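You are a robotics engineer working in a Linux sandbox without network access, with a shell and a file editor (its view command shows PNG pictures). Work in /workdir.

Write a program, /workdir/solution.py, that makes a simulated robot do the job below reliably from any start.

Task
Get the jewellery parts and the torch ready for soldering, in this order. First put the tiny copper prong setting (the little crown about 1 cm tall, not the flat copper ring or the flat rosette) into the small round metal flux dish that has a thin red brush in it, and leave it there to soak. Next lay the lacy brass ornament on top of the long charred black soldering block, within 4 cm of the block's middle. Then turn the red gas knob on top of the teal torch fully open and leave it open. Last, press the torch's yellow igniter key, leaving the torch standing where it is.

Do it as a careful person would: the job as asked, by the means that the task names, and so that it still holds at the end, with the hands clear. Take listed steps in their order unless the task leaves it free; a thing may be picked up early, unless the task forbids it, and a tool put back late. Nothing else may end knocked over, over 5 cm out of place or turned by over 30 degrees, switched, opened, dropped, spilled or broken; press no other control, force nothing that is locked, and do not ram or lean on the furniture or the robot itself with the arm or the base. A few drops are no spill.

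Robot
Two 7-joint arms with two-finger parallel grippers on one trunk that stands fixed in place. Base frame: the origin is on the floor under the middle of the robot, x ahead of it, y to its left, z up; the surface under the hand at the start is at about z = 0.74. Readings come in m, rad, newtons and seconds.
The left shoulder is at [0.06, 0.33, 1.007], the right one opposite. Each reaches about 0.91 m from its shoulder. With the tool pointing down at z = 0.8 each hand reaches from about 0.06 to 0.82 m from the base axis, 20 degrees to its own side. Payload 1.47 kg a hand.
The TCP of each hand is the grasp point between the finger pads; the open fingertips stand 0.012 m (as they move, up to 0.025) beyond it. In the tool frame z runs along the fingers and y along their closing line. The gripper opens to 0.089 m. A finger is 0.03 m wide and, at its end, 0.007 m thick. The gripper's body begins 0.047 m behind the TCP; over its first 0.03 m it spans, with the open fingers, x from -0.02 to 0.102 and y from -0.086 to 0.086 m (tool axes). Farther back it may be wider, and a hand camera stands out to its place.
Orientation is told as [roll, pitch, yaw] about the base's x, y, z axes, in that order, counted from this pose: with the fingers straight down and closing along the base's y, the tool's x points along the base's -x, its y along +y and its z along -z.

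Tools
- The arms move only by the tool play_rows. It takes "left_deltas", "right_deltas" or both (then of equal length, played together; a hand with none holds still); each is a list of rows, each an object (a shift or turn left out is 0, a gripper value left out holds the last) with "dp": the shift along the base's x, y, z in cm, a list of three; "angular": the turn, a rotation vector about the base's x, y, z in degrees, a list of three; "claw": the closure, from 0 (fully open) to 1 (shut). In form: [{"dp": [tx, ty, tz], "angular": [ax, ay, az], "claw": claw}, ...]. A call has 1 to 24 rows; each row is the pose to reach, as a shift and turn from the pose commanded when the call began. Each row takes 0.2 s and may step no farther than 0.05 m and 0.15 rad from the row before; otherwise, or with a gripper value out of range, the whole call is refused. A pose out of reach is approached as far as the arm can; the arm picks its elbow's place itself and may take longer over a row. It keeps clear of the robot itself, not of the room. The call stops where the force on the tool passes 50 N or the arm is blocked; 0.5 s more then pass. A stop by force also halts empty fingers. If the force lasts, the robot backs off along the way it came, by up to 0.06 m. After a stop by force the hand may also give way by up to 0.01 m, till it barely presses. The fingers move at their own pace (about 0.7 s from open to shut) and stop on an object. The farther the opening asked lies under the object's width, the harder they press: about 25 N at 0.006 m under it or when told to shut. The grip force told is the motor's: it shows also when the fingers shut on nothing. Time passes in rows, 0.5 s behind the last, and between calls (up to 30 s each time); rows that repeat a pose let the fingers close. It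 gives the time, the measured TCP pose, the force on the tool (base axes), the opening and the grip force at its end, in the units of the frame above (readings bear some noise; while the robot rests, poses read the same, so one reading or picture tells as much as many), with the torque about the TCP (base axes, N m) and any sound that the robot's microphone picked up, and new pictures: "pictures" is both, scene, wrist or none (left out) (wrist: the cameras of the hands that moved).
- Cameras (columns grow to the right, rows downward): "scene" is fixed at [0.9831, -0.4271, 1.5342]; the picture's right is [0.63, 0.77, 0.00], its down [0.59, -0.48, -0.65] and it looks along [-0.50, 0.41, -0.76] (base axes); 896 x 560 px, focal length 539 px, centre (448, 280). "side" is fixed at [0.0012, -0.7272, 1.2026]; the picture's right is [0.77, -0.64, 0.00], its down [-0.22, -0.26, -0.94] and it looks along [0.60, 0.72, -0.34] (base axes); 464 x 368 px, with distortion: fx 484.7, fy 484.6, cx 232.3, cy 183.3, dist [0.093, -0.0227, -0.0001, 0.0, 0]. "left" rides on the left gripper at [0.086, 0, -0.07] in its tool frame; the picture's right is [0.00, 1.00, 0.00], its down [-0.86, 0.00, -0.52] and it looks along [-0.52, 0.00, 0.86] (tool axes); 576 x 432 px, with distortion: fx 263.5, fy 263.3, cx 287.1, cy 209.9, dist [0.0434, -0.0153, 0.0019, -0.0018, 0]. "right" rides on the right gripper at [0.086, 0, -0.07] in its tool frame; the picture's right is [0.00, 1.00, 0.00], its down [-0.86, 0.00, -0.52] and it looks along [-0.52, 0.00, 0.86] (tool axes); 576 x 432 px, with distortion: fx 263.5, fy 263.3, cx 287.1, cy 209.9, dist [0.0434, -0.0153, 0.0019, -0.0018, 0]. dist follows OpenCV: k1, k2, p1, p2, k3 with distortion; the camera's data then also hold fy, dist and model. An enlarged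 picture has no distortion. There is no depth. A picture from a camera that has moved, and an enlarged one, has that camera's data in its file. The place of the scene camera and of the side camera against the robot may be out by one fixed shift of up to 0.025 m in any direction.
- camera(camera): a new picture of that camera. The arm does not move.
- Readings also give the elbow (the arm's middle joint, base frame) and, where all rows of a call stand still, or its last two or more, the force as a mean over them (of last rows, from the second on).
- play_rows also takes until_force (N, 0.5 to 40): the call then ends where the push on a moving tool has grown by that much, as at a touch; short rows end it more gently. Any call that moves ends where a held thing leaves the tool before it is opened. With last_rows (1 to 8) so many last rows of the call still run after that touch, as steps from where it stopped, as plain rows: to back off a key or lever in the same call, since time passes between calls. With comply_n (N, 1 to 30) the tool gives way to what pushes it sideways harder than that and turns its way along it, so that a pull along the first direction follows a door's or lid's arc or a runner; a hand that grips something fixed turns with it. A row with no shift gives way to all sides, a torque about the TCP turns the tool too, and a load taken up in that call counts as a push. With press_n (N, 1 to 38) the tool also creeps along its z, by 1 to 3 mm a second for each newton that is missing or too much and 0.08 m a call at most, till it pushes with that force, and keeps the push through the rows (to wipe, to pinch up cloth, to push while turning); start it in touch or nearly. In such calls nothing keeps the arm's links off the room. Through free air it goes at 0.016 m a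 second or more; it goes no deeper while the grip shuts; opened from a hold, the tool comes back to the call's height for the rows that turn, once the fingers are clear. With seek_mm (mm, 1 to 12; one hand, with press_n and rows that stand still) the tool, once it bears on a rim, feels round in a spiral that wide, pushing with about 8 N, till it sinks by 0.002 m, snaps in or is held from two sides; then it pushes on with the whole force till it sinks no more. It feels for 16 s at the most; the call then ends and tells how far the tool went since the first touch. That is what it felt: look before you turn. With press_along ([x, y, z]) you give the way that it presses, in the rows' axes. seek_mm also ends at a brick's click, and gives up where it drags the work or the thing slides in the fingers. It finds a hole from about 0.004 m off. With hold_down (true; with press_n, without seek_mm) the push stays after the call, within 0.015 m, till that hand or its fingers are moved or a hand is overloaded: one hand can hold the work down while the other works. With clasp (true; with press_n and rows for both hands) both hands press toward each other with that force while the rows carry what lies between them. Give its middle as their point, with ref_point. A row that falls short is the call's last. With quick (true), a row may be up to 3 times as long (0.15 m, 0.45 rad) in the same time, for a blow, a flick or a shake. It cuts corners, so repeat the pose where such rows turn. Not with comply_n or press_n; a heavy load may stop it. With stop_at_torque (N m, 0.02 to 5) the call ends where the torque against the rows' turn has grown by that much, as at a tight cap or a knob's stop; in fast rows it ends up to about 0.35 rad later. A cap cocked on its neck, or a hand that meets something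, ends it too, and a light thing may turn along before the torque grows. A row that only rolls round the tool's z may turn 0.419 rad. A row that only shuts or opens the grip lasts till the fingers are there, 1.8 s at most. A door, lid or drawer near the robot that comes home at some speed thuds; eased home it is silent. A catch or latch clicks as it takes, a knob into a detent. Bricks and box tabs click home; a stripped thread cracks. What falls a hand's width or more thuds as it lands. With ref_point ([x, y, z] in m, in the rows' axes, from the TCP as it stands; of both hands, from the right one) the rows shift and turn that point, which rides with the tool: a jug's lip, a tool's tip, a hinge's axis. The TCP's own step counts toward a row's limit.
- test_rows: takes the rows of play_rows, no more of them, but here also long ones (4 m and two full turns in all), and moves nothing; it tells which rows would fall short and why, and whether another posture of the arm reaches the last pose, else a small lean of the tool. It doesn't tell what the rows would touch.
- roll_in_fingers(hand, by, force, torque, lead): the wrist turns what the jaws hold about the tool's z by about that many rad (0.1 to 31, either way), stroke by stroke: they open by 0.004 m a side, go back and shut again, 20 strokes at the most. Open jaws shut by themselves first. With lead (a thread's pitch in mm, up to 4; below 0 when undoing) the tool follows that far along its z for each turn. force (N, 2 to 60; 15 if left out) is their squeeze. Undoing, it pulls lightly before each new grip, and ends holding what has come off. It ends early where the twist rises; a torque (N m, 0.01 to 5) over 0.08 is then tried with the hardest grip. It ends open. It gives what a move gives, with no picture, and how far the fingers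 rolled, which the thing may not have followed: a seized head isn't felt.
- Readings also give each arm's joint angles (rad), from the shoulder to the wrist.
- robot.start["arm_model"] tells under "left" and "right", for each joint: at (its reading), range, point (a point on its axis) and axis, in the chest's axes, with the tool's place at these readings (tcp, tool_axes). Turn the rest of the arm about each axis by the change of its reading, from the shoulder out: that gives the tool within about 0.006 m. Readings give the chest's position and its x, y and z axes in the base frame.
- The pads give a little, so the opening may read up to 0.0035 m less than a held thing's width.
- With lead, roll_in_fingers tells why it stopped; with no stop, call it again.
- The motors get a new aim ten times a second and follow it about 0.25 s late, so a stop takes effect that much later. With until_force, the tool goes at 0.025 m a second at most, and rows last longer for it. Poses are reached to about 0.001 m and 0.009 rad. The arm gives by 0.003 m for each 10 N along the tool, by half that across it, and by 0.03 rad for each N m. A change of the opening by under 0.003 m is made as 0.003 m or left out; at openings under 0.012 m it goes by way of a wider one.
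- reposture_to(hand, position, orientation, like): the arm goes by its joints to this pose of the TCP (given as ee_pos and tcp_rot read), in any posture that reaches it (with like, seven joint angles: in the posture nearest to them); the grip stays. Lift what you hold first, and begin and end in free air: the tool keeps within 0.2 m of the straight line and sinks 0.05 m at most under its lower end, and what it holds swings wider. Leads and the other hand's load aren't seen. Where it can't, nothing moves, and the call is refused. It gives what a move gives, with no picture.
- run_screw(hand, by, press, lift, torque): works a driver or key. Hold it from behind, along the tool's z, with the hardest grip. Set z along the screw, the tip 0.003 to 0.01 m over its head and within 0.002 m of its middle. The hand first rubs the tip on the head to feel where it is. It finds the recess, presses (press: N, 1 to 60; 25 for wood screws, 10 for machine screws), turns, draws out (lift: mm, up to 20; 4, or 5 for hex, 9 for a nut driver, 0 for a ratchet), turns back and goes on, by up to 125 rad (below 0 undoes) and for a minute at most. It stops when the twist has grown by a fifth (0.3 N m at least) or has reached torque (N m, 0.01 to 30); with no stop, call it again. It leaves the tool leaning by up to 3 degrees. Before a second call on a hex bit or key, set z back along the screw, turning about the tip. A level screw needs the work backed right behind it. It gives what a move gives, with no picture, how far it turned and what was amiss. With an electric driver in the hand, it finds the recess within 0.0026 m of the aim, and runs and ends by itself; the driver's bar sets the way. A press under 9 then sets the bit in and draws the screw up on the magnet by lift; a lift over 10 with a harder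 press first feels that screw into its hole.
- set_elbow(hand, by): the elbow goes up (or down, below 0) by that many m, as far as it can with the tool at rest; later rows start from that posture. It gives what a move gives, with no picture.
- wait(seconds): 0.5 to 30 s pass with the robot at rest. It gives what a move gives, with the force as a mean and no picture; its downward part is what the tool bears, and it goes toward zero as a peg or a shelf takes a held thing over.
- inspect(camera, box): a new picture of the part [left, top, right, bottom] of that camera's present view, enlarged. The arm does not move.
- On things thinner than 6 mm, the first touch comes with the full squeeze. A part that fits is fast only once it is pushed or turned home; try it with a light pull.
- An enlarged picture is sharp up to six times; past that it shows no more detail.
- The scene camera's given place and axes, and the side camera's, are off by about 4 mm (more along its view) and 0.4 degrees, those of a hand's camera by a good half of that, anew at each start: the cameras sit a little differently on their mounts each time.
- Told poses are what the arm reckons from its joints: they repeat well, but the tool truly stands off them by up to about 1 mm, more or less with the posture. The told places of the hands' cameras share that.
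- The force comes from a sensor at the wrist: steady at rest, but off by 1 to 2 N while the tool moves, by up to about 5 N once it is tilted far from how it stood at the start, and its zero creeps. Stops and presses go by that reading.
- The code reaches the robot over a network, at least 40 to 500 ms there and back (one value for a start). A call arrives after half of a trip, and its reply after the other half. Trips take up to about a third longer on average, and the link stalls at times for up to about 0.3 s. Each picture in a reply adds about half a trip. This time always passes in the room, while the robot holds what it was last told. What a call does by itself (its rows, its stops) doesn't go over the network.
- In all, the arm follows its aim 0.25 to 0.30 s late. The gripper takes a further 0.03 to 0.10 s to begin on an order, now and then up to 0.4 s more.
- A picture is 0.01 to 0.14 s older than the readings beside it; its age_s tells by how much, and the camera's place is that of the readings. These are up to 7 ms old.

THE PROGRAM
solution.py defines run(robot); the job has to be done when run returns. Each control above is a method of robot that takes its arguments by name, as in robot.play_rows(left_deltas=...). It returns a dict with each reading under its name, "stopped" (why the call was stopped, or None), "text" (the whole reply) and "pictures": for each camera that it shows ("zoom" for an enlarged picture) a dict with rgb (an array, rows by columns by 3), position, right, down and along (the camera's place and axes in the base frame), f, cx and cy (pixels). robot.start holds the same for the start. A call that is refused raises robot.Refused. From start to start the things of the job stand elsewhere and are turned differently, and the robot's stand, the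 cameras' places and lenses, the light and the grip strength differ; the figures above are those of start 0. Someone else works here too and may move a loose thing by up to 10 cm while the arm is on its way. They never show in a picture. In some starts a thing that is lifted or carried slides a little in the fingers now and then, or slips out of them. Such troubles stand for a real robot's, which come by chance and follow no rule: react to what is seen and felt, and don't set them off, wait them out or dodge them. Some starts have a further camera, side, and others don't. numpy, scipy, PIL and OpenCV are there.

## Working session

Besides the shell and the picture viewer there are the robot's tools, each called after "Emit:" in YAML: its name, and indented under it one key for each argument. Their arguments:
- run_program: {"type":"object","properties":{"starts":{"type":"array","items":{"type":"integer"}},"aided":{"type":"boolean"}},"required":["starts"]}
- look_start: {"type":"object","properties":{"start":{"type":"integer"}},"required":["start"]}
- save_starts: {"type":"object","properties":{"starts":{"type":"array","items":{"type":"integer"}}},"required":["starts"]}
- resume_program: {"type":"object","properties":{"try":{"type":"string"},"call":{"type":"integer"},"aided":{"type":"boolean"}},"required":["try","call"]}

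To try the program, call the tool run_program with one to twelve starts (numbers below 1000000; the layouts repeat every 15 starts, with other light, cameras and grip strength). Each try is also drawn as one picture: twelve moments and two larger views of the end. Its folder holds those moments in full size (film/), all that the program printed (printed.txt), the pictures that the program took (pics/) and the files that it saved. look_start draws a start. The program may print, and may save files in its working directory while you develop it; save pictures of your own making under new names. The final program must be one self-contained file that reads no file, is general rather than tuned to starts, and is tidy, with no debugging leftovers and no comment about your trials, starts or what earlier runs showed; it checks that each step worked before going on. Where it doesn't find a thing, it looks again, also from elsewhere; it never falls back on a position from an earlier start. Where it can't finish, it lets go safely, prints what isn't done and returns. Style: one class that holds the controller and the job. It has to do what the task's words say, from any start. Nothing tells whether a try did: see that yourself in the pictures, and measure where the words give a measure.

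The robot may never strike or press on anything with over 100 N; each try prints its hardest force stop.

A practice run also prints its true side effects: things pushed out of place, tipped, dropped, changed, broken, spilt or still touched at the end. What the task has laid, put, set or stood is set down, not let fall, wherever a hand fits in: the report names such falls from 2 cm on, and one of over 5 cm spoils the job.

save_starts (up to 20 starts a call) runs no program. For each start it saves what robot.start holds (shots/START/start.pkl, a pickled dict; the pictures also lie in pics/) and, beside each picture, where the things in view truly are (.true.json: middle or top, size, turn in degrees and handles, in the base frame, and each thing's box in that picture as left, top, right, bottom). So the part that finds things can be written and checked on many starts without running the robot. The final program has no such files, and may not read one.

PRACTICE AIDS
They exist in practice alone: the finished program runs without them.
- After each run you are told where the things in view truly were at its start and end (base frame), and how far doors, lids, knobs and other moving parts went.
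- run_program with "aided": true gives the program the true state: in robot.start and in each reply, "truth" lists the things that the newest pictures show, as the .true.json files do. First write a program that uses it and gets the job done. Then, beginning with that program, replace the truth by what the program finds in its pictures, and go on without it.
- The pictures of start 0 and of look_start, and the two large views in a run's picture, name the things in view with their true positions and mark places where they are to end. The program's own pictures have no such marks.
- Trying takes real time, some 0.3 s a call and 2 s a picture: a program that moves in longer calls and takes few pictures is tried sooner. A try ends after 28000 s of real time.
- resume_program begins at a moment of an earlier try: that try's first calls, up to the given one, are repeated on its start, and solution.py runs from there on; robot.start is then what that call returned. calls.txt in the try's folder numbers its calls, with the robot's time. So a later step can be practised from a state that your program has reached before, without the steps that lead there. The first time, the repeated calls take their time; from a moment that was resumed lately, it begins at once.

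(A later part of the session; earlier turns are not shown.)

```bash
cd /workdir; cat src/f_job.py | head -420
```

```text
    # ---------------------------------------------------------------- handling

    def yaws(self, hand, at, yaw, step):
        """The yaws, whole steps from this one, that the wrist takes with ease."""
        least = self.least_twist(hand, at)
        return SIDE[hand] * (least + np.arange((SIDE[hand] * yaw - least) % step, 200, step))

    def crowding(self, hand, pose, narrowest, widest, obstacles):
        """How badly the hand, its fingers moving between two openings, would crowd the obstacles at a pose."""
        x, y, z = ((obstacles - pose[:3]) @ self.axes(hand, pose)).T
        lack = np.zeros(len(obstacles))
        for back, front, near, far, end, room in self.hand_boxes(narrowest, widest):
            gap = np.max([back - x, x - front, near - np.abs(y), np.abs(y) - far, z - end], axis=0)
            lack = np.maximum(lack, 1 - gap / room)
        return 16 * (lack ** 3).sum()

    def obstacles(self, at, lowest, spared=0.0):
        """The map round a point as columns down to a height, without what stands within a radius of it."""
        peaks = self.peaks(0.002, lowest)
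        apart = np.linalg.norm(peaks[:, :2] - at[:2], axis=1)
        harmless = np.interp(apart, [0.07, 0.08, 0.15, 0.25, 0.26], [0, 0.012, 0.012, 0.08, 9])
        peaks = peaks[(apart >= spared) & (peaks[:, 2] > lowest + harmless)]
        columns = np.vstack([peaks[k % 4::4] - 0.012 * k * UP for k in range(1, 28)])
        return np.vstack([peaks, columns[columns[:, 2] > lowest]])

    def pose_at(self, hand, tips, yaw, opening, pitch=0):
        """The pose that has the middle of the fingertips at a point, raised so that no corner is lower than that."""
        tool = self.axes(hand, np.array([*tips + 0.02 * UP, yaw, pitch]))
        lift = np.abs(tool[2, :2]) @ [0.015, opening / 2]
        return np.array([*tips - self.tip(opening) * tool[:, 2] + lift * UP, yaw, pitch])

    def hover(self, hand, pose, over, opening=None):
        height = max(pose[2] + over, *self.clear_heights(hand, [pose], opening))
        return self.travel(hand, [*pose[:2], height, *pose[3:]], opening)

    def approach(self, hand, pose, opening, thing):
        """Comes to just over a pose; tells whether the thing has stayed in its place meanwhile."""
        return (self.hover(hand, pose, 0.075, opening) and self.in_place(hand, thing)
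                and self.move(hand, pose + [0, 0, 0.035, 0, 0], step=0.005, until_force=4)
                and self.in_place(hand, thing))

    def lower(self, hand, pose, beyond):
        """Comes down by feel to a pose and at most this far past it; returns how far over the pose it ended."""
        for _ in range(2):
            if self.aim[hand][2] > pose[2] + 0.016:
                self.move(hand, pose + [0, 0, 0.014, 0, 0], step=0.005, until_force=4)
            self.move(hand, pose - [0, 0, beyond, 0, 0], step=0.002, until_force=3)
            if self.aim[hand][2] < pose[2] + 0.005 or (self.held and not self.holding()):
                break
        return self.aim[hand][2] - pose[2]

    def rise(self, hand, by=0.04):
        self.move(hand, self.shifted(hand, by * UP), step=0.015)

    def holding(self):
        """Tells whether the thing is still in the fingers; a lost one will be looked for under the hand."""
        if self.held and self.width(self.held['hand']) < 2 * SQUEEZE:
            self.places[self.held['name']] = np.array([*self.aim[self.held['hand']][:2], self.top])
            self.held = None
        return bool(self.held)

    def plan_grasp(self, hand, thing, failed):
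        """The cost, the pose and the width of the roomiest way to take a thing, away from poses that have failed."""
        at, axis, grip, options = thing['at'], thing['turn'][:, 2], GRIPS[thing['name']], []
        around = self.points[np.linalg.norm(self.points[:, :2] - at[:2], axis=1) < 0.06, 2]
        ground = max(at[2], np.percentile(around, 30) if len(around) else self.top)
        obstacles = np.vstack([self.obstacles(at, ground + 0.006, grip['radius']), thing['avoid']])
        yaws, raises = self.yaws(hand, at, thing['yaw'], grip['step']), (0,) if abs(axis[2]) > 0.9 else (0, 6, 12)
        for pitch, offsets in OFFSETS.items():
            for yaw, offset, higher in itertools.product(yaws, offsets, raises):
                tips = at + offset / 1000 * self.heading(yaw) + (grip['tips'] + higher / 1000) * UP
                skew = abs(self.axes(hand, np.array([*tips + 0.02 * UP, yaw, pitch]))[:, 1] @ axis)
                width = grip['width'] * np.sqrt(1 - skew ** 2) + grip['height'] * skew
                pose = self.pose_at(hand, tips, yaw, width, pitch)
                tried = sum((np.abs(pose - bad) < [0.02, 0.02, 1, 20, 10]).all() for bad in failed)
                cost = (self.crowding(hand, pose, width, width + FINGER_ROOM, obstacles) + 2 * offset ** 2
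                        + 8 * higher ** 2 + 3000 * skew + 0.1 * abs(SIDE[hand] * yaw - 60) + 25 * abs(pitch)
                        + 2000 * tried)
                options.append((cost, pose, width))
            if min(option[0] for option in options) < 600:
                break
        return min(options, key=lambda option: option[0])

    def pick(self, thing, pose, width):
        """Takes a thing of this width at this pose and lifts it; tells whether it is in the fingers."""
        hand = thing['hand']
        self.take_turn(hand)
        # The setting is so low that the fingertips feel for the bench beside it.
        beyond, slack = (0.012, 0.009) if thing['name'] == 'setting' else (0.0, 0.005)
        if self.approach(hand, pose, width + FINGER_ROOM, thing) and self.lower(hand, pose, beyond) < slack:
            if self.now['stopped']:
                self.rise(hand, 0.0025)
            self.handled = True
            if 2 * SQUEEZE < self.grip(hand, SQUEEZE) < width + 0.007:
                self.held = {'name': thing['name'], 'hand': hand, 'from': self.aim[hand].copy(),
                             'body': (thing['body'] - self.aim[hand][:3]) @ self.tool[hand],
                             'turn': self.tool[hand].T @ thing['turn'], 'level': thing['at'][2]}
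                self.rise(hand, 0.025)
                return self.holding()
            self.grip(hand, width + FINGER_ROOM)
        self.rise(hand, 0.05)
        return False

    def spots_in_dish(self, hand, dish):
        """Spots for the held setting, costed by how high the wall or the brush would keep the hand."""
        # A setting taken from the bench tells its height better than the look at the dish does.
        sink = self.held['level'] - dish['at'][2]
        sink *= abs(sink) < 0.009
        floor = dish['at'] + (DISH_FLOOR + sink) * UP
        wall = [floor + radius * self.heading(yaw) + 1.3 * (radius - 0.022) * UP
                for radius in np.arange(0.023, 0.033, 0.001) for yaw in range(0, 360, 5)]
        inside = np.vstack([wall, dish['brush'] + (0.0015 + sink) * UP])
        for at, yaw in itertools.product(self.grid(floor, 0.009, 0.0015).reshape(-1, 3), self.yaws(hand, floor, 0, 10)):
            x, y, z = ((inside - at) @ self.upright(yaw)).T
            under_fingers = (np.abs(x + self.held['body'][0, 0]) < 0.0165) & (np.abs(np.abs(y) - 0.01) < 0.006)
            under_setting = np.maximum(np.abs(x), np.abs(y)) < 0.008
            kept_up = -min(z[under_fingers].min(initial=0) + 0.0025, 2 * z[under_setting].min(initial=0))
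            yield np.array([*at, yaw, self.held['from'][4]]), 100000 * kept_up

    def spots_on_block(self, hand, block):
        """Spots for the held ornament, cheapest where it is level and its leaves, or its tilt, lie along the block."""
        across = self.heading(block['yaw'] + 90)
        for yaw, pitch in itertools.product(self.yaws(hand, block['at'], 0, 7.5), OFFSETS):
            spot = np.array([*block['at'], yaw, pitch])
            leaves, _, axis = (self.axes(hand, spot + [0, 0, 0.025, 0, 0]) @ self.held['turn']).T
            tilt = np.arctan2(np.hypot(*axis[:2]), abs(axis[2]))
            yield spot, 3000 * tilt + 1000 * abs(leaves @ across) + 2000 * abs(axis @ across)

    def plan_release(self, place):
        """The pose at which the held thing stands where it belongs."""
        hand, options = self.held['hand'], []
        if place['name'] == 'dish':
            spots, obstacles = self.spots_in_dish(hand, place), self.obstacles(place['at'], place['at'][2] + 0.02, 0.04)
        else:
            spots, obstacles = self.spots_on_block(hand, place), self.obstacles(place['at'], place['at'][2] + 0.012)
        for spot, cost in sorted(spots, key=lambda spot: spot[1]):
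            if options and cost > min(option[0] for option in options):
                break
            body = self.held['body'] @ self.axes(hand, spot + [0, 0, 0.025, 0, 0]).T
            pose = spot - [*body[:, :2].mean(axis=0), body[:, 2].min(), 0, 0]
            cost += self.crowding(hand, pose, self.width(hand), self.width(hand) + 0.006, obstacles)
            options.append((cost + 0.1 * abs(pose[3] - self.aim[hand][3]), pose))
        return min(options, key=lambda option: option[0])[1]

    def release(self):
        hand, self.held = self.held['hand'], None
        self.rise(hand, 0.0015)
        self.grip(hand, self.width(hand) + 0.006)
        self.rise(hand, 0.05)

    def put(self, place):
        """Sets the held thing down by feel; tells whether it went where it belongs."""
        name, hand = self.held['name'], self.held['hand']
        for _ in range(4):
            pose = self.plan_release(place)
            arrived = self.hover(hand, pose, 0.04)
            if not self.holding():
                return False
            if arrived and (place['name'] == 'block' or self.in_place(hand, place)):
                over = self.lower(hand, pose, GRIPS[name]['slack'])
                if not self.holding():
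                    return False
                if self.now['stopped'] and over < GRIPS[name]['slack']:
                    under = self.aim[hand][:3] + self.held['body'] @ self.tool[hand].T
                    self.places[name] = np.array([*under[:, :2].mean(axis=0), under[:, 2].min()])
                    self.release()
                    return True
                self.rise(hand, 0.06)
            place = self.locate(place['name'], hand)
            if not self.holding():
                return False
        raise RuntimeError(f'the {name} could not be set down on the {place["name"]}')

    def transfer(self, name, goal, within, heights):
        """Takes a thing to its goal until a fresh look shows it near the goal's middle and at the right height."""
        failed, set_down = [], False
        hand = self.hand_for(*[self.places.get(key, np.array([0.5, 0, 0])) for key in (name, goal)])
        for _ in range(12):
            # The two arms reckon a little differently, so each one does fine work from its own measurements.
            thing = self.locate(name, None if set_down else hand)
            place = self.locate(goal, thing['hand'] if goal == 'dish' else None)
            *aside, over = thing['at'] - place['at']
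            if set_down and np.hypot(*aside) < within and heights[0] < over < heights[1]:
                return
            plans = {}
            for side in SIDE:
                stretch = max(self.stretch(side, thing['at']), self.stretch(side, place['at']))
                cost, *grasp = self.plan_grasp(side, thing, failed)
                plans[side] = (cost + 300 * (side != thing['hand']) + 1e6 * max(0.0, stretch - 0.78), *grasp)
            hand, set_down = min(plans, key=lambda side: plans[side][0]), False
            if hand == thing['hand']:
                picked = self.pick(thing, *plans[hand][1:])
                failed += [plans[hand][1]] * (not picked)
                set_down = picked and self.put(place)
        raise RuntimeError(f'the {name} did not get to the {goal}')

    # ---------------------------------------------------------------- the job

    def soak_setting(self):
        self.transfer('setting', 'dish', 0.026, (0.005, 0.03))

    def lay_ornament(self):
        self.transfer('ornament', 'block', 0.026, (-0.009, 0.009))

    def open_gas(self):
        """Turns the knob until its ridge shows it at the stop; tells whether it had to be turned."""
        for attempt in range(6):
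            torch = self.locate('torch')
            if torch['open'] > KNOB_TRAVEL - 1.5:
                self.torch = torch
                return attempt > 0
            hand, turn = torch['hand'], KNOB_TRAVEL + 5 - max(0.0, torch['open'])
            tips = torch['at'] + (KNOB_HEIGHT - 0.0045) * UP
            obstacles = self.obstacles(tips, tips[2] + 0.02, 0.03)
            options = []
            for yaw in self.yaws(hand, tips, 0, 15) - turn * (hand == 'right'):
                pose = self.pose_at(hand, tips, yaw, 0.022)
                crowding = sum(self.crowding(hand, pose + [0, 0, 0, part, 0], 0.022, 0.04, obstacles)
                               for part in np.linspace(0, turn, 9))
                options.append((crowding + abs(yaw), pose))
            pose = min(options, key=lambda option: option[0])[1]
            if self.approach(hand, pose, 0.04, torch):
                if self.lower(hand, pose, 0.0) < 0.004 and abs(self.grip(hand, 0.016) - 0.022) < 0.003:
                    self.move(hand, self.aim[hand] + [0, 0, 0, turn, 0])
                self.grip(hand, 0.04)
                self.rise(hand, 0.05)
        raise RuntimeError('the gas knob did not open fully')

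    def pinch_key(self, torch):
        """Presses the key with one finger while the other backs the torch's head; tells whether it clicked."""
        hand, inward = torch['hand'], -self.heading(torch['yaw'])
        middle = torch['at'] + (KNOB_HEIGHT - 0.019) * UP - 0.004 * inward
        obstacles, options = self.obstacles(middle, middle[2] - 0.04, 0.075), []
        for yaw in SIDE[hand] * np.arange((SIDE[hand] * (torch['yaw'] + 90) - 40) % 180 + 40, 300, 180):
            tool = self.upright(yaw, 50)
            pose = np.array([*middle - 0.025 * tool[:, 0] + 0.002 * tool[:, 2], yaw, 50])
            stretch = np.linalg.norm(pose[:3] - 0.25 * tool[:, 2] - SHOULDER * [1, SIDE[hand], 1])
            options.append((self.crowding(hand, pose, 0.048, 0.072, obstacles) + 1000 * stretch, pose))
        pose = min(options, key=lambda option: option[0])[1]
        before = pose - [*0.07 * self.upright(*pose[3:])[:, 2], 0, 0]
        above = np.array([*before[:2], before[2] + 0.04, pose[3], 0])
        above[2] = max(above[2], *self.clear_heights(hand, np.linspace(above, before, 5), 0.072))
        clicked = False
        if self.travel(hand, above, 0.072) and self.move(hand, above + [0, 0, 0, 0, 50], before):
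            if self.in_place(hand, torch) and self.move(hand, pose, step=0.005, until_force=4):
                self.grip(hand, 0.056)
                self.play(hand, [self.shifted(hand, 0.0025 * inward)] * 5, 0.042)
                clicked = 'click' in self.now['text'] or 0.044 < self.width(hand) < 0.049
                self.play(hand, [pose] * 4, 0.072)
            self.move(hand, before, step=0.015)
        self.move(hand, [*above[:4], self.aim[hand][4]], above)
        return clicked

    def light_torch(self):
        """Presses the key until it has clicked with the knob still at its stop."""
        for _ in range(4):
            clicked = self.pinch_key(self.torch)
            turned = self.open_gas()
            if clicked and not turned:
                return
        raise RuntimeError('the igniter key did not click')

    def clear_hands(self):
        """Sets back whatever is still held, and takes both hands away from the bench."""
        if self.holding():
            hand = self.held['hand']
            self.hover(hand, self.held['from'], 0.04)
            self.lower(hand, self.held['from'], 0.04)
            if self.holding():
                self.release()
        for hand in sorted(SIDE, key=lambda hand: self.aim[hand][2]):
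            self.park(hand)

    def work(self):
        steps = [('look over the bench', self.survey),
                 ('put the prong setting into the flux dish', self.soak_setting),
                 ('lay the ornament on the soldering block', self.lay_ornament),
                 ('open the gas knob', self.open_gas),
                 ('press the igniter key', self.light_torch)]
        for done, (_, step) in enumerate(steps):
            try:
                step()
            except (RuntimeError, self.robot.Refused) as trouble:
                print(f'Stopped because {trouble}. Not done:', '; '.join(name for name, _ in steps[done:]))
                break
        self.clear_hands()
```

```bash
cd /workdir; cat src/c_see.py src/e_search.py src/z_tail.py
```

```text
    # ---------------------------------------------------------------- seeing

    @staticmethod
    def project(view, points):
        seen = (np.asarray(points) - view['at']) @ (view['K'] @ view['axes']).T
        return seen[..., :2] / np.maximum(seen[..., 2:], 1e-6)

    @staticmethod
    def rays(view, pixels):
        pixels = np.concatenate([pixels, np.ones_like(pixels[..., :1])], axis=-1)
        return pixels @ np.linalg.inv(view['K'] @ view['axes']).T

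    @staticmethod
    def corrected(view, fix):
        return dict(view, at=view['at'] + fix[:3] @ view['axes'],
                    axes=Rotation.from_rotvec(fix[3:]).as_matrix() @ view['axes'])

    @staticmethod
    def grid(middle, half, cell):
        """A level square of points; x grows with the row and y with the column."""
        steps = np.arange(-round(half / cell), round(half / cell) + 1) * cell
        return np.stack([*np.meshgrid(steps, steps, indexing='ij'), np.zeros((len(steps),) * 2)], axis=-1) + middle

    def sample(self, view, points, image=None, border=cv2.BORDER_CONSTANT):
        pixels = self.project(view, points).astype(np.float32)
        return cv2.remap(view['rgb'] if image is None else image, pixels, None, cv2.INTER_LINEAR, borderMode=border)

    @staticmethod
    def as_view(picture):
        u, _, v = np.linalg.svd([picture['right'], picture['down'], picture['along']])
        lens = [[picture['f'], 0, picture['cx'] - 0.5], [0, picture['f'], picture['cy'] - 0.5], [0, 0, 1]]
        return {'rgb': picture['rgb'], 'at': np.array(picture['position']), 'axes': u @ v, 'K': np.array(lens)}

    def camera_mount(self, hand):
        """The hand's camera as a view in the tool's frame."""
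        view, tool = self.as_view(self.now['pictures'][hand]), self.tool[hand]
        return dict(view, at=(view['at'] - self.aim[hand][:3]) @ tool, axes=view['axes'] @ tool)

    def snap(self, hand, at, half):
        """An enlarged view of what lies within half of the point."""
        mount = self.mount[hand]
        local = (at - self.aim[hand][:3]) @ self.tool[hand]
        size = np.array(mount['rgb'].shape[1::-1])
        reach = np.clip(half * mount['K'][0, 0] / np.linalg.norm(local - mount['at']), 32, size[0] / 2) * size / size[0]
        middle = np.clip(self.project(mount, local), reach, size - reach)
        box = np.round([*(middle - reach), *(middle + reach)]).astype(int).tolist()
        view = self.as_view(self.robot.inspect(camera=hand, box=box)['pictures']['zoom'])
        view['rgb'] = np.clip(view['rgb'] / self.white[hand], 0, 255).astype(np.uint8)
        return self.corrected(view, self.fix[hand])

    def viewpoints(self, hand, at, distance, yaw, lean, shifts=((0, 0),)):
        """Poses from which the camera faces the point, lean degrees off plumb, far enough to clear the bench."""
        tool = self.upright(yaw, FREE_RAY - lean)
        ray = np.sin(np.radians(lean)) * self.heading(yaw) - np.cos(np.radians(lean)) * UP
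        aside = np.array(shifts) @ [self.heading(yaw), self.heading(yaw + 90)]
        while True:
            places = at + (aside - ray) * distance - tool @ self.mount[hand]['at']
            poses = np.array([[*place, yaw, FREE_RAY - lean] for place in places])
            if (poses[:, 2] >= self.clear_heights(hand, poses)).all():
                return poses
            distance += 0.02

    def scan(self, hand, at, distance, half, twist=0, lean=FREE_RAY, sweep=0.2):
        """Looks at the point from four poses, brings the map up to date there and returns the views."""
        self.take_turn(hand)
        at = np.array(at, float)
        yaw = self.easy_yaw(hand, at - [distance * np.sin(np.radians(lean)), 0, 0]) + SIDE[hand] * twist
        views = []
        for pose in self.viewpoints(hand, at, distance, yaw, lean, [(0, 0), (0.04, 0.125), (-0.12, 0), (0.04, -0.125)]):
            self.travel(hand, pose)
            views.append(self.snap(hand, at, half))
        self.update_map(views, min(self.top + sweep, views[0]['at'][2] - 0.1))
        return views

    def calibrate(self, hand, at):
        """Learns the colour cast of the hand's camera and how it truly sits on its mount."""
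        self.take_turn(hand)
        at, views = np.array(at), []
        for twist, lean in ((120, 22), (60, 2), (0, 12)):
            self.travel(hand, self.viewpoints(hand, at, 0.35, self.easy_yaw(hand, at) + SIDE[hand] * twist, lean)[0])
            views.append(self.snap(hand, at, 0.14))
        colours = np.log(np.vstack([view['rgb'].reshape(-1, 3) for view in views]) + 5.0)
        self.white[hand] = np.exp(np.median(colours - colours.mean(axis=1, keepdims=True), axis=0))
        self.fix[hand] = self.fit_mount(views, at)

    def fit_mount(self, views, at):
        """The small shift and turn of the camera that make the rays of matching features meet."""
        cell = 0.0005
        plane = self.grid(at, 0.13, cell)
        sift = cv2.SIFT_create(contrastThreshold=0.015)
        features = []
        for view in views:
            flat = cv2.cvtColor(self.sample(view, plane), cv2.COLOR_RGB2GRAY)
            spots, marks = sift.detectAndCompute(flat, cv2.erode((flat > 0).astype(np.uint8), np.ones((15, 15))))
            if len(spots) < 20:
                return np.zeros(6)
            features.append((plane[0, 0] + cell * np.array([[*spot.pt[::-1], 0] for spot in spots]), marks))
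        pairs = []
        for i, j in itertools.combinations(range(len(views)), 2):
            matches = cv2.BFMatcher(crossCheck=True).match(features[i][1], features[j][1])
            a, b = features[i][0][[m.queryIdx for m in matches]], features[j][0][[m.trainIdx for m in matches]]
            close = np.linalg.norm(a - b, axis=1) < 0.02
            pairs.append((i, j, self.project(views[i], a[close]), self.project(views[j], b[close])))

        def gaps(fix):
            moved, out = [self.corrected(view, fix) for view in views], []
            for i, j, a, b in pairs:
                across = np.cross(self.rays(moved[i], a), self.rays(moved[j], b))
                base = moved[j]['at'] - moved[i]['at']
                scale = np.linalg.norm(views[j]['at'] - views[i]['at']) / np.linalg.norm(base)
                out.append(across @ base / np.linalg.norm(across, axis=1) * scale)
            return np.concatenate(out)

        fix, spread = np.zeros(6), np.array([0.002] * 3 + [0.003] * 3)
        if len(gaps(fix)) < 30:
            return fix
        for tolerance in (0.004, 0.001, 0.0005, 0.0003, 0.0003):
            trust = 1 / (1 + (gaps(fix) / tolerance) ** 2)
            weights = np.sqrt(30 * trust / trust.sum()) / 0.0003
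            fix = least_squares(lambda x: np.concatenate([gaps(x) * weights, x / spread]), fix, x_scale=spread).x
        return fix

    @staticmethod
    def texture(rgb):
        """Fine detail of brightness and warmth, scaled to a like strength everywhere."""
        light = np.log(rgb.astype(np.float32) + 12)
        detail = cv2.GaussianBlur(np.dstack([light.mean(axis=2), 0.75 * (light[..., 0] - light[..., 2])]), (0, 0), 0.6)
        detail -= cv2.GaussianBlur(detail, (0, 0), 3)
        return detail / np.sqrt(cv2.GaussianBlur((detail ** 2).sum(axis=2), (0, 0), 3) + 0.02 ** 2)[..., None]

    def stereo(self, views, ceiling):
        """Sweeps level planes through the views at half size: the first of them, its points, and which are sure."""
        halve = np.array([[0.5, 0, -0.25], [0, 0.5, -0.25], [0, 0, 1]])
        views = [dict(view, rgb=cv2.resize(view['rgb'], None, fx=0.5, fy=0.5, interpolation=cv2.INTER_AREA),
                      K=halve @ view['K']) for view in views]
        first, details = views[0], [self.texture(view['rgb']) for view in views]
        rows, columns = first['rgb'].shape[:2]
        step = 1 / (first['K'][0, 0] * max(0.01, *(np.linalg.norm(view['at'] - first['at']) for view in views)))
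        nearness = np.arange(1 / first['at'][2], 1 / (first['at'][2] - ceiling), step)
        back = np.linalg.inv(first['K'] @ first['axes'])
        cost = np.empty((rows, columns, len(nearness)), np.float32)
        for level, near in enumerate(nearness):
            misfits = []
            for view, detail in zip(views[1:], details[1:]):
                warp = view['K'] @ view['axes'] @ (np.eye(3) - np.outer(first['at'] - view['at'], UP * near)) @ back
                gap = np.abs(details[0] - cv2.warpPerspective(
                    detail, warp, (columns, rows), flags=cv2.INTER_LINEAR | cv2.WARP_INVERSE_MAP, borderValue=(np.nan,) * 2))
                misfits.append(cv2.blur(np.nan_to_num(np.minimum(gap[..., 0] + gap[..., 1], 1.5), nan=0.8), (3, 3)))
            cost[..., level] = (np.sum(misfits, axis=0) - 0.7 * np.max(misfits, axis=0)) / (len(misfits) - 0.7)
        total = np.zeros_like(cost)
        for order, way in itertools.product(((0, 1, 2), (1, 0, 2)), (1, -1)):
            path = np.zeros_like(cost.transpose(order)[0])
            for costs, totals in zip(cost.transpose(order)[::way], total.transpose(order)[::way]):
                path -= path.min(axis=1, keepdims=True)
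                cheapest = np.minimum(path, 1.6)
                cheapest[:, 1:] = np.minimum(cheapest[:, 1:], path[:, :-1] + 0.12)
                cheapest[:, :-1] = np.minimum(cheapest[:, :-1], path[:, 1:] + 0.12)
                path = cheapest + costs
                totals += path
        best = total.argmin(axis=2).clip(1, len(nearness) - 2)[..., None]
        smooth = cv2.blur(cost, (5, 5))
        below, here, above = (np.take_along_axis(smooth, best + k, 2)[..., 0] for k in (-1, 0, 1))
        level = best[..., 0] + np.clip((below - above) / (2 * np.maximum(np.maximum(below, above) - here, 0.02)), -0.7, 0.7)
        margin = np.where(abs(np.arange(len(nearness)) - best) > 3, total, np.inf).min(axis=2) - total.min(axis=2)
        patches = np.where((margin > 1.5) & (here < 0.6), best[..., 0], -9).astype(np.int16)
        cv2.filterSpeckles(patches, -9, 20, 1)
        rays = self.rays(first, np.dstack(np.meshgrid(np.arange(columns), np.arange(rows))).astype(float))
        points = first['at'] - rays / (np.minimum(rays[..., 2], -0.01) * (nearness[0] + level * step))[..., None]
        return first, points, (patches >= 0) & (rays[..., 2] < -0.2)

    def update_map(self, views, ceiling):
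        """Adds the views' points to the map and drops old ones that they see again or see through."""
        first, points, sure = self.stereo(views, ceiling)
        column, row = np.round(self.project(first, self.points)).astype(int).T
        seen = (column >= 0) & (column < sure.shape[1]) & (row >= 0) & (row < sure.shape[0])
        row, column = row * seen, column * seen
        lowest = np.where(ndimage.uniform_filter(sure.astype(float), 9) > 0.3, points[..., 2], np.inf)
        stale = seen & (self.points[:, 2] < ceiling) & (self.points[:, 2] > lowest[row, column] - 0.008)
        fresh = points[sure]
        fresh = fresh[(fresh[:, 2] > self.top - 0.03) & (fresh[:, 0] > 0.17) & (np.hypot(*fresh[:, :2].T) < 1.1)]
        self.points = np.vstack([self.points[~stale], fresh])
        x, y, z = self.points.T
        # What seems to hang before the bench's near edge is a mismatch on the floor.
        level = np.abs(z - self.top) < 0.01
        real = x > (np.percentile(x[level], 0.2) if self.places and level.any() else 0)
        self.relief = np.full(self.relief.shape, self.top)
        np.maximum.at(self.relief, self.cells(x[real], y[real]), z[real])
        self.relief = ndimage.maximum_filter(self.relief, footprint=np.hypot(*np.mgrid[-3:4, -3:4]) < 3.2)

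    def cells(self, x, y):
        """The relief's rows and columns at these places."""
        return tuple(np.clip(np.round(v / RELIEF_CELL).astype(int) + size // 2, 0, size - 1)
                     for v, size in zip((x, y), self.relief.shape))

    def peaks(self, cell, lowest):
        """The map's highest point in each cell, where it lies over a height."""
        high = self.points[self.points[:, 2] > lowest]
        high = high[np.argsort(-high[:, 2])]
        return high[np.unique(np.round(high[:, :2] / cell) @ [10000, 1], return_index=True)[1]]

    # ---------------------------------------------------------------- searching

    def find(self, name, views, near, reach):
        return getattr(self, 'find_' + name)(views, np.asarray(near, float), reach)

    def hand_for(self, *places):
        """The hand that holds something, else the one that reaches the places best."""
        if self.held:
            return self.held['hand']
        return min(SIDE, key=lambda hand: max(self.stretch(hand, at) for at in places))

    def survey(self):
        """Maps the bench, tall things first, and notes where each thing of the job seems to be."""
        for hand in SIDE:
            self.move(hand, self.shifted(hand, UP * max(0.0, self.top + 0.4 - self.aim[hand][2])), opening=FULL_OPEN)
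        at = np.array([0.68, -0.08, self.top + 0.1])
        overview, tiles = (self.scan('right', at, 0.6, 0.7, lean=36, sweep=0.42), at), []
        for hand in ('left', 'right'):
            self.calibrate(hand, [0.46, SIDE[hand] * 0.14, self.top])
            for ahead, lean in TILES:
                at = np.array([ahead, SIDE[hand] * 0.18, self.top])
                tiles.append((self.scan(hand, at, 0.47, 0.29, lean=lean), at + [0.06, 0, 0]))
        counts, edges = np.histogram(self.points[:, 2], np.arange(self.top - 0.03, self.top + 0.03, 0.0005))
        self.top = edges[ndimage.gaussian_filter1d(counts.astype(float), 3).argmax()] + 0.00025
        for name in CLOSE_LOOK:
            finds = [find for views, at in tiles + [overview] * (name == 'torch') for find in self.find(name, views, at, 0.3)]
            if finds:
                self.places[name] = max(finds, key=lambda find: find['score'])['at']

    def guesses(self, name):
        """Places worth a close look: the last known one, then finds round it, then finds all over the bench."""
        known, looks = self.places.get(name), []
        if known is not None:
            yield known, 0
            middle = known + CLOSE_LOOK[name][0] * UP
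            looks = [(middle, 0.38, 0.25, twist, FREE_RAY) for twist in (0, 100)]
        for twist, aside in ((0, 0.18), (80, 0.12), (160, 0.26)):
            tiles = [(np.array([ahead, side * aside, self.top]), 0.47, 0.29, twist, FREE_RAY if twist else lean)
                     for ahead, lean in TILES for side in SIDE.values()]
            looks += sorted(tiles, key=lambda tile: 0 if known is None else np.linalg.norm(tile[0] - known))
        for at, distance, half, twist, lean in looks:
            views = self.scan(self.hand_for(at), at, distance, half, twist, lean)
            for find in self.find(name, views, at, half + 0.02)[:2]:
                yield find['at'], min(twist, 80)

    def locate(self, name, hand=None):
        """Measures a thing from close by, with the hand named if that one reaches it."""
        height, distance, half = CLOSE_LOOK[name]
        for guess, twist in self.guesses(name):
            seer = hand if hand and self.stretch(hand, guess) < REACH else self.hand_for(guess)
            lean = FREE_RAY if twist else np.interp(self.stretch(seer, guess), [0.6, 0.7], [FREE_RAY, 20])
            finds = self.find(name, self.scan(seer, guess + height * UP, distance, half, twist, lean), guess, 0.04)
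            if finds:
                self.places[name] = finds[0]['at']
                return dict(finds[0], name=name, hand=seer)
        raise RuntimeError(f'the {name} was not found')

    def in_place(self, hand, thing):
        """Takes a quick look at whether a thing is still where it was measured, unless the view is too flat."""
        at = thing['at'] + CLOSE_LOOK[thing['name']][0] * UP
        ray = at - self.aim[hand][:3] - self.tool[hand] @ self.mount[hand]['at']
        slope = np.hypot(*ray[:2]) / abs(ray[2])
        if slope > 1:
            return True
        finds = self.find(thing['name'], [self.snap(hand, at, 0.07)], thing['at'], 0.015)
        return bool(finds) and np.linalg.norm(finds[0]['at'] - thing['at']) < 0.004 + 0.007 * slope


def run(robot):
    SolderingPrep(robot).work()
```

```bash
cd /workdir; cat src/d_find.py
```

```text
    # ---------------------------------------------------------------- finding
    # A finder takes views, a point and how far round it to search. It returns its finds, the best first:
    # dicts with score, at (the middle of the thing's underside) and, where it has one, yaw.

    @staticmethod
    def tones(rgb):
        """Lightness, redness and yellowness, each on a log scale."""
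        red, green, blue = np.moveaxis(np.log(rgb.astype(np.float32) + 15), -1, 0)
        return (red + green + blue) / 3, red - green, green - blue

    def olive(self, rgb):
        _, red, yellow = self.tones(rgb)
        return np.clip(np.minimum(yellow, 1 - yellow) - 2 * np.maximum(np.maximum(red - 0.03, -red), 0), 0, 0.3) / 0.3

    @staticmethod
    def blur(image, spread, cell):
        return cv2.GaussianBlur(image, (0, 0), spread / cell)

    @staticmethod
    def band(image, inner, outer, cell):
        """The image's mean over a ring round each pixel."""
        steps = np.arange(-int(outer / cell) - 1, int(outer / cell) + 2)
        radius = np.hypot(steps[:, None], steps)
        ring = np.clip(np.minimum(radius - inner / cell, outer / cell - radius) + 0.5, 0, 1).astype(np.float32)
        return cv2.filter2D(image.astype(np.float32), -1, ring / ring.sum())

    def ridge(self, light, radius, cell):
        """How much of a circle round each pixel runs along a thin bright line."""
        thin = self.blur(light, 0.0005, cell) - self.blur(light, 0.002, cell)
        return self.band(np.tanh(thin / 0.05), radius - 0.0006, radius + 0.0006, cell)

    def bearing(self, views, middle, inner, outer, strength, turn=np.eye(3)):
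        """The direction from a point in which a colour lies, in a turned plane, and how strongly it shows there."""
        ways = np.array([self.heading(yaw) for yaw in range(0, 360, 3)])
        ring = middle + (ways @ turn.T)[:, None] * np.linspace(inner, outer, 12)[:, None]
        shows = np.mean([strength(self.sample(view, ring)).mean(axis=1) for view in views], axis=0)
        x, y, _ = (shows * (ways @ ways[ndimage.gaussian_filter1d(shows, 4, mode='wrap').argmax()] > 0.5)) @ ways
        return np.degrees(np.arctan2(y, x)), shows.max()

    def levels(self, views, near, reach, span):
        """The heights at which to try a thing's underside; one view can only confirm a known height."""
        if len(views) == 1:
            return [near[2]]
        return self.top + (np.arange(0, span, 0.009) if reach > 0.05 else np.arange(-0.004, span, 0.002))

    def best_places(self, views, near, reach, rise, span, rate, least):
        """Rates the views as flattened onto levels that lie rise over the underside, and returns the peaks."""
        cell = 0.001 if reach > 0.05 else 0.0005
        plane, levels, scores = self.grid([*near[:2], rise], reach + 0.04, cell), self.levels(views, near, reach, span), []
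        for level in levels:
            total, count = 0, 0
            for view in views:
                seen = self.sample(view, plane + level * UP, np.ones(view['rgb'].shape[:2], np.float32))
                flat = self.sample(view, plane + level * UP, border=cv2.BORDER_REPLICATE)
                total, count = total + seen * rate(flat, cell), count + seen
            scores.append(total / np.maximum(count, min(2, len(views))))
        best = np.max(scores, axis=0)
        peaks = (best > least) & (best == ndimage.maximum_filter(best, int(0.05 / cell)))
        peaks &= np.abs(plane - near)[..., :2].max(axis=2) <= reach
        finds = [{'score': score, 'at': np.array([*at[:2], levels[level]])}
                 for score, at, level in zip(best[peaks], plane[peaks], np.argmax(scores, axis=0)[peaks])]
        return sorted(finds, key=lambda find: -find['score'])

    def find_dish(self, views, near, reach):
        """A bright rim round an olive lining, with a red brush across it."""
        def rate(flat, cell):
            olive, (light, red, _) = self.olive(flat), self.tones(flat)
            lining = self.band(olive, 0.022, 0.029, cell) - self.band(olive, 0.034, 0.039, cell)
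            brush = np.clip(self.band(red > 0.3, 0.02, 0.04, cell) / 0.005, 0, 1)
            return np.clip(lining / 0.6, 0, 1) * (0.8 + 0.2 * brush) * self.ridge(light, 0.0323, cell)

        finds = self.best_places(views, near, reach, 0.03, 0.012, rate, 0.4)
        return [dict(find, brush=self.trace_brush(views, find['at'])) for find in finds]

    def trace_brush(self, views, dish):
        """Points along the brush, from its tip on the dish's floor to its red end beyond the rim."""
        along = np.linspace(-0.038, 0.02, 59)[:, None]
        lines = np.array([dish + 0.0323 * self.heading(yaw) + 0.0315 * UP + along * (self.heading(yaw + skew) + 0.42 * UP)
                          for yaw in range(0, 360, 2) for skew in range(-36, 37, 3)])
        red = sum(np.clip(self.tones(self.sample(view, lines))[1] - 0.2, 0, 0.6).sum(axis=1) for view in views)
        return lines[red >= 0.85 * red.max()].mean(axis=0)

    def fretwork(self, rgb, cell):
        """How much each pixel looks like part of a thin olive bar."""
        olive = self.olive(rgb)
        light = self.tones(rgb)[0] + olive / 2
        thin = self.blur(light, 0.0006, cell) - self.blur(light, 0.0025, cell)
        return self.blur(self.blur(olive, 0.0005, cell) * (1 + np.tanh(thin / 0.08)) / 2, 0.0004, cell)

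    def hoops(self, radius, apart):
        return np.array([radius * self.heading(yaw) + side * apart * UP
                         for side in (-0.5, 0.5) for yaw in range(0, 360, 10)])

    def fit_cage(self, views, blob, levels):
        """The place and tilt at which the ornament's two hoops lie on olive bars and have none round them."""
        bars = [self.fretwork(view['rgb'], np.linalg.norm(blob['at'] - view['at']) / view['K'][0, 0])
                for view in views]
        model = np.vstack([self.hoops(0.0212, 0.0136), self.hoops(0.0262, 0.017)])
        weights = np.repeat([2, -1], len(model) // 2) / len(model)

        def misfit(trials):
            turns = Rotation.from_rotvec(trials[3:].T @ np.eye(2, 3)).as_matrix()
            points = model @ turns.transpose(0, 2, 1) + trials[:3].T[:, None] + ORNAMENT_MIDDLE
            return -np.mean([self.sample(view, points, image) @ weights for view, image in zip(views, bars)], axis=0)

        bounds = [(v - 0.016, v + 0.016) for v in blob['at'][:2]] + [(levels[0], levels[-1])] + [(-1.7, 1.7)] * 2
        best = differential_evolution(misfit, bounds, strategy='rand1bin', maxiter=200, popsize=60, seed=0,
                                      mutation=(0.3, 0.7), recombination=0.9, polish=False,
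                                      updating='deferred', vectorized=True)
        return {'score': 0.3 * blob['score'] - 0.7 * best.fun, 'at': best.x[:3],
                'turn': Rotation.from_rotvec([*best.x[3:], 0]).as_matrix()}

    def find_ornament(self, views, near, reach):
        """A cage of two olive hoops round fretwork, flat or else tilted; turn has its leaves along x and its axis on z."""
        def lacy(flat, cell):
            bars = self.fretwork(flat, cell)
            return self.band(np.abs(bars - self.blur(bars, 0.002, cell)), -1, 0.018, cell) / 0.15

        def level_hoop(flat, cell):
            light = self.tones(flat)[0] + self.olive(flat) / 3
            return np.minimum(lacy(flat, cell) / 0.7, 1) * self.ridge(light, 0.0222, cell)

        finds = [dict(find, turn=np.eye(3)) for find in self.best_places(views, near, reach, 0.016, 0.042, level_hoop, 0.45)]
        if self.handled and not (finds and finds[0]['score'] > 0.8):
            finds += [self.fit_cage(views, blob, self.levels(views, near, 0, 0.06))
                      for blob in self.best_places(views, near, reach, 0.016, 0.042, lacy, 0.8)[:2]]
        leaves = [radius * self.heading(yaw) for radius in (0.028, 0.031, 0.034) for yaw in range(-32, 33, 4)]
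        for find in finds:
            middle = find['at'] + ORNAMENT_MIDDLE
            find['yaw'], _ = self.bearing(views, middle, 0.029, 0.038, self.olive, find['turn'])
            find['turn'] = find['turn'] @ Rotation.from_euler('z', find['yaw'], degrees=True).as_matrix()
            find['avoid'] = middle + leaves @ find['turn'].T
            find['body'] = np.vstack([middle + self.hoops(0.0235, 0.018) @ find['turn'].T, find['avoid'][::3]])
        least = 0.45 if reach > 0.05 else 0.55
        return sorted((find for find in finds if find['score'] > least), key=lambda find: -find['score'])

    def find_torch(self, views, near, reach):
        """A red disc high up with a yellow key beside it; yaw points to the key, open is the knob's angle."""
        def rate(flat, cell):
            red = np.clip((self.tones(flat)[1] - 0.3) / 0.3, 0, 1)
            return self.band(red, -1, 0.011, cell) - self.band(red, 0.0115, 0.019, cell)

        def yellow(rgb):
            return np.clip((self.tones(rgb)[2] - 0.75) / 0.25, 0, 1)

        finds = self.best_places(views, near, reach, KNOB_HEIGHT, 0.012, rate, 0.45)
        for find in finds:
            knob = find['at'] + KNOB_HEIGHT * UP
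            find['yaw'], find['key'] = self.bearing(views, knob - 0.032 * UP, 0.022, 0.034, yellow)
            face, grain = self.grid(knob + 0.003 * UP, 0.007, 0.00025), 0
            for view in views:
                along_x, along_y = np.gradient(self.blur(self.tones(self.sample(view, face))[0], 1, 1))
                grain += ((along_x + 1j * along_y)[np.linalg.norm(face - knob, axis=2) < 0.0076] ** 2).sum()
            find['open'] = (np.degrees(np.angle(grain)) / 2 + 90 - find['yaw'] + 30) % 180 - 30
        return [find for find in finds if find['key'] > 0.15]

    def height_map(self, middle, half, cell):
        """The mean height of the map's points in each cell of grid(middle, half, cell); NaN where there are none."""
        edges = (np.arange(-round(half / cell), round(half / cell) + 2) - 0.5) * cell
        x, y, z = (self.points - [*middle[:2], 0]).T
        count, total = (np.histogram2d(x, y, edges, weights=weights)[0] for weights in (None, z))
        return np.where(count > 0, total / np.maximum(count, 1), np.nan)

    def find_block(self, views, near, reach):
        """A long, dark, flat bar that stands clear of what is round it."""
        cell, length, width = 0.004, 0.35, 0.058
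        plane = self.grid(near, reach + 0.22, cell)
        plane[..., 2] = self.height_map(near, reach + 0.22, cell)
        known = np.isfinite(plane[..., 2])
        raised = np.abs(plane[..., 2] - self.top - 0.034) < 0.009
        vote = np.where(known, 2.0 * raised - 1, 0).astype(np.float32)
        offsets, best = self.grid([0, 0, 0], 0.21, cell), (0.5,)
        for yaw in range(0, 180, 3):
            along, across = np.abs(offsets @ self.heading(yaw)), np.abs(offsets @ self.heading(yaw + 90))
            inside = (along < length / 2) & (across < width / 2)
            around = (along < length / 2 + 0.025) & (across < width / 2 + 0.025) & ~inside
            scores = cv2.filter2D(vote, -1, (0.6 * inside / inside.sum() - 0.4 * around / around.sum()).astype(np.float32))
            if scores.max() > best[0]:
                best = (scores.max(), yaw, plane.reshape(-1, 3)[scores.argmax(), :2])
        if len(best) == 1:
            return []
        score, yaw, middle = best
        ways = np.array([self.heading(yaw)[:2], self.heading(yaw + 90)[:2]])
        face = plane[raised & (np.abs((plane[..., :2] - middle) @ ways.T) < [length / 2 + 0.02, width / 2 + 0.015]).all(axis=2)]
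        ways = np.linalg.svd(face[:, :2] - face[:, :2].mean(axis=0), full_matrices=False)[2]
        ways[1] *= np.sign(ways[1] @ (middle - views[0]['at'][:2]))
        ends, near_edge = np.percentile(face[:, :2] @ ways[0], [2, 98]), np.percentile(face[:, :2] @ ways[1], 2)
        at = np.array([*[ends.mean(), near_edge + width / 2] @ ways, np.median(face[:, 2])])
        dark = np.percentile(self.sample(views[0], face[None]), 30) < np.median(views[0]['rgb'])
        if not dark or np.abs(at - near)[:2].max() > reach:
            return []
        return [{'score': score, 'at': at, 'yaw': np.degrees(np.arctan2(ways[0, 1], ways[0, 0]))}]

    def draw_setting(self, turn, ray, cell, size):
        """How the setting, a square basket with four prongs, looks along a ray when flattened onto its mid-level."""
        def corner(number, height):
            return [0.005 * (1, -1, -1, 1)[number % 4], 0.005 * (1, 1, -1, -1)[number % 4], height - 0.0045]

        def copper(light):
            return 1.18 * light, 0.91 * light, 0.775 * light

        parts = []
        for k in range(4):
            facing = turn.apply(self.heading(90 + 90 * k))
            wall = np.add((52, 22, 22), (facing @ ray < 0) * np.sqrt(max(0, facing[2])) * np.array([120, 105, 90]))
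            parts += [([corner(k, 0.0005), corner(k + 1, 0.0005), corner(k + 1, 0.0062), corner(k, 0.0062)], wall, 0),
                      ([corner(k, 0.0005), corner(k + 1, 0.0005)], copper(100), 0.00046),
                      ([corner(k, 0.0062), corner(k + 1, 0.0062)], copper(205), 0.00046),
                      ([corner(k, 0), corner(k, 0.0085)], copper(100), 0.0005),
                      ([corner(k, 0.009)] * 2, copper(215), 0.0007)]
        parts = sorted(((turn.apply(points), colour, radius) for points, colour, radius in parts),
                       key=lambda part: 3 * part[2] - part[0].mean(axis=0) @ ray)
        flat = Rotation.from_euler('z', turn.as_euler('xyz')[2])
        shadow = flat.apply([corner(k, 0) for k in range(4)]) * [1.2, 1.2, 1]
        canvas = np.full((3 * size, 3 * size, 3), (100, 95, 95), np.uint8)
        for points, colour, radius in [(shadow, (60, 57, 57), 0)] + parts:
            points = points[:, :2] - points[:, 2:] * ray[:2] / ray[2]
            pixels = np.round(16 * (points[:, ::-1] * 3 / cell + (3 * size - 1) / 2)).astype(np.int32)
            if radius:
                cv2.line(canvas, tuple(pixels[0]), tuple(pixels[1]), colour, max(1, round(6 * radius / cell)), cv2.LINE_8, 4)
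            else:
                cv2.fillConvexPoly(canvas, pixels, colour, cv2.LINE_8, 4)
        return cv2.resize(canvas, (size, size), interpolation=cv2.INTER_AREA)

    def match_setting(self, views, near, reach, levels, postures, cell):
        """The place and posture (tilt, yaw) near the point at which drawings of the setting fit the views best."""
        def detail(rgb):
            light, red, yellow = self.tones(rgb)
            both = np.dstack([light, 2 * red + yellow])
            return both - self.blur(both, 0.003, cell)

        margin = round(0.0088 / cell)
        plane = self.grid([*near[:2], 0.0048], margin * cell + reach, cell)
        flats = [[detail(self.sample(view, plane + level * UP, border=cv2.BORDER_REPLICATE)) for view in views]
                 for level in levels]
        best = {'score': -1}
        for tilt, yaw in postures:
            turn, drawings = Rotation.from_euler('xz', [tilt, yaw], degrees=True), []
            for view in views:
                distance = np.linalg.norm(near - view['at'])
                drawing = self.draw_setting(turn, (near - view['at']) / distance, cell, 2 * margin + 1)
                drawings.append(detail(self.blur(drawing, max(cell / 2, 0.7 * distance / view['K'][0, 0]), cell)))
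            for level, layer in zip(levels, flats):
                scores = np.mean([cv2.matchTemplate(*pair, cv2.TM_CCOEFF_NORMED) for pair in zip(layer, drawings)], axis=0)
                row, column = np.unravel_index(scores.argmax(), scores.shape)
                if scores[row, column] > best['score']:
                    at = np.array([*plane[row + margin, column + margin, :2], level])
                    best = {'score': scores[row, column], 'at': at, 'tilt': tilt, 'yaw': yaw}
        return best

    def find_setting(self, views, near, reach):
        """The copper basket: standing or, once it has been handled, lying or leaning any way."""
        standing = [(0, yaw) for yaw in range(0, 90, 10)]
        lying = [(90, yaw) for yaw in range(0, 360, 15)] + [(180, yaw) for yaw in range(0, 90, 15)]
        leaning = [(tilt, yaw) for tilt in (30, 60, 120, 150) for yaw in range(0, 360, 20)]
        if reach > 0.05:
            patches = self.grid([*near[:2], self.top], reach - 0.03, 0.06).reshape(-1, 3)
            size = views[0]['rgb'].shape[1::-1]
            patches = patches[(np.abs(self.project(views[0], patches) / size - 0.5) < 0.56).all(axis=1)]
            finds = [self.match_setting(views[:1], patch, 0.03, [self.top], standing + lying * self.handled, 0.0005)
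                     for patch in patches]
            levels = self.levels(views, near, 0, 0.04)
            finds = [self.refine_setting(views, find, 0.02, levels, 0.0005)
                     for find in sorted(finds, key=lambda find: -find['score'])[:4]]
        else:
            finds, levels = [], self.levels(views, near, reach, 0.04)
            for postures in (standing, lying + leaning)[:1 + self.handled]:
                if not finds or finds[0]['score'] < 0.65:
                    rough = self.match_setting(views, near, reach, levels[::2], postures, 0.0005)
                    close = [level for level in levels if abs(level - rough['at'][2]) < 0.005]
                    finds.append(self.refine_setting(views, rough, 0.003, close, 0.0003))
        finds = [dict(find, turn=np.eye(3), body=find['at'][None], avoid=self.trinkets(views[0], find['at']))
                 for find in finds if find['score'] > 0.5]
        return sorted(finds, key=lambda find: -find['score'])

    def trinkets(self, view, setting):
        """Points on the wires and flat parts round the setting, which are too low to show in the map."""
        plane = self.grid(setting, 0.035, 0.0007)
        light, red, _ = self.tones(self.sample(view, plane, border=cv2.BORDER_REPLICATE))
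        stands_out = light + 3 * red - self.blur(light + 3 * red, 0.002, 0.0007) > 0.2
        return plane[stands_out & (np.linalg.norm(plane - setting, axis=2) > 0.011)][::2] + 0.002 * UP

    def refine_setting(self, views, find, reach, levels, cell):
        postures = [(find['tilt'], find['yaw'] + turn) for turn in (-8, -4, -2, 0, 2, 4, 8)]
        return self.match_setting(views, find['at'], reach, levels, postures, cell)
```

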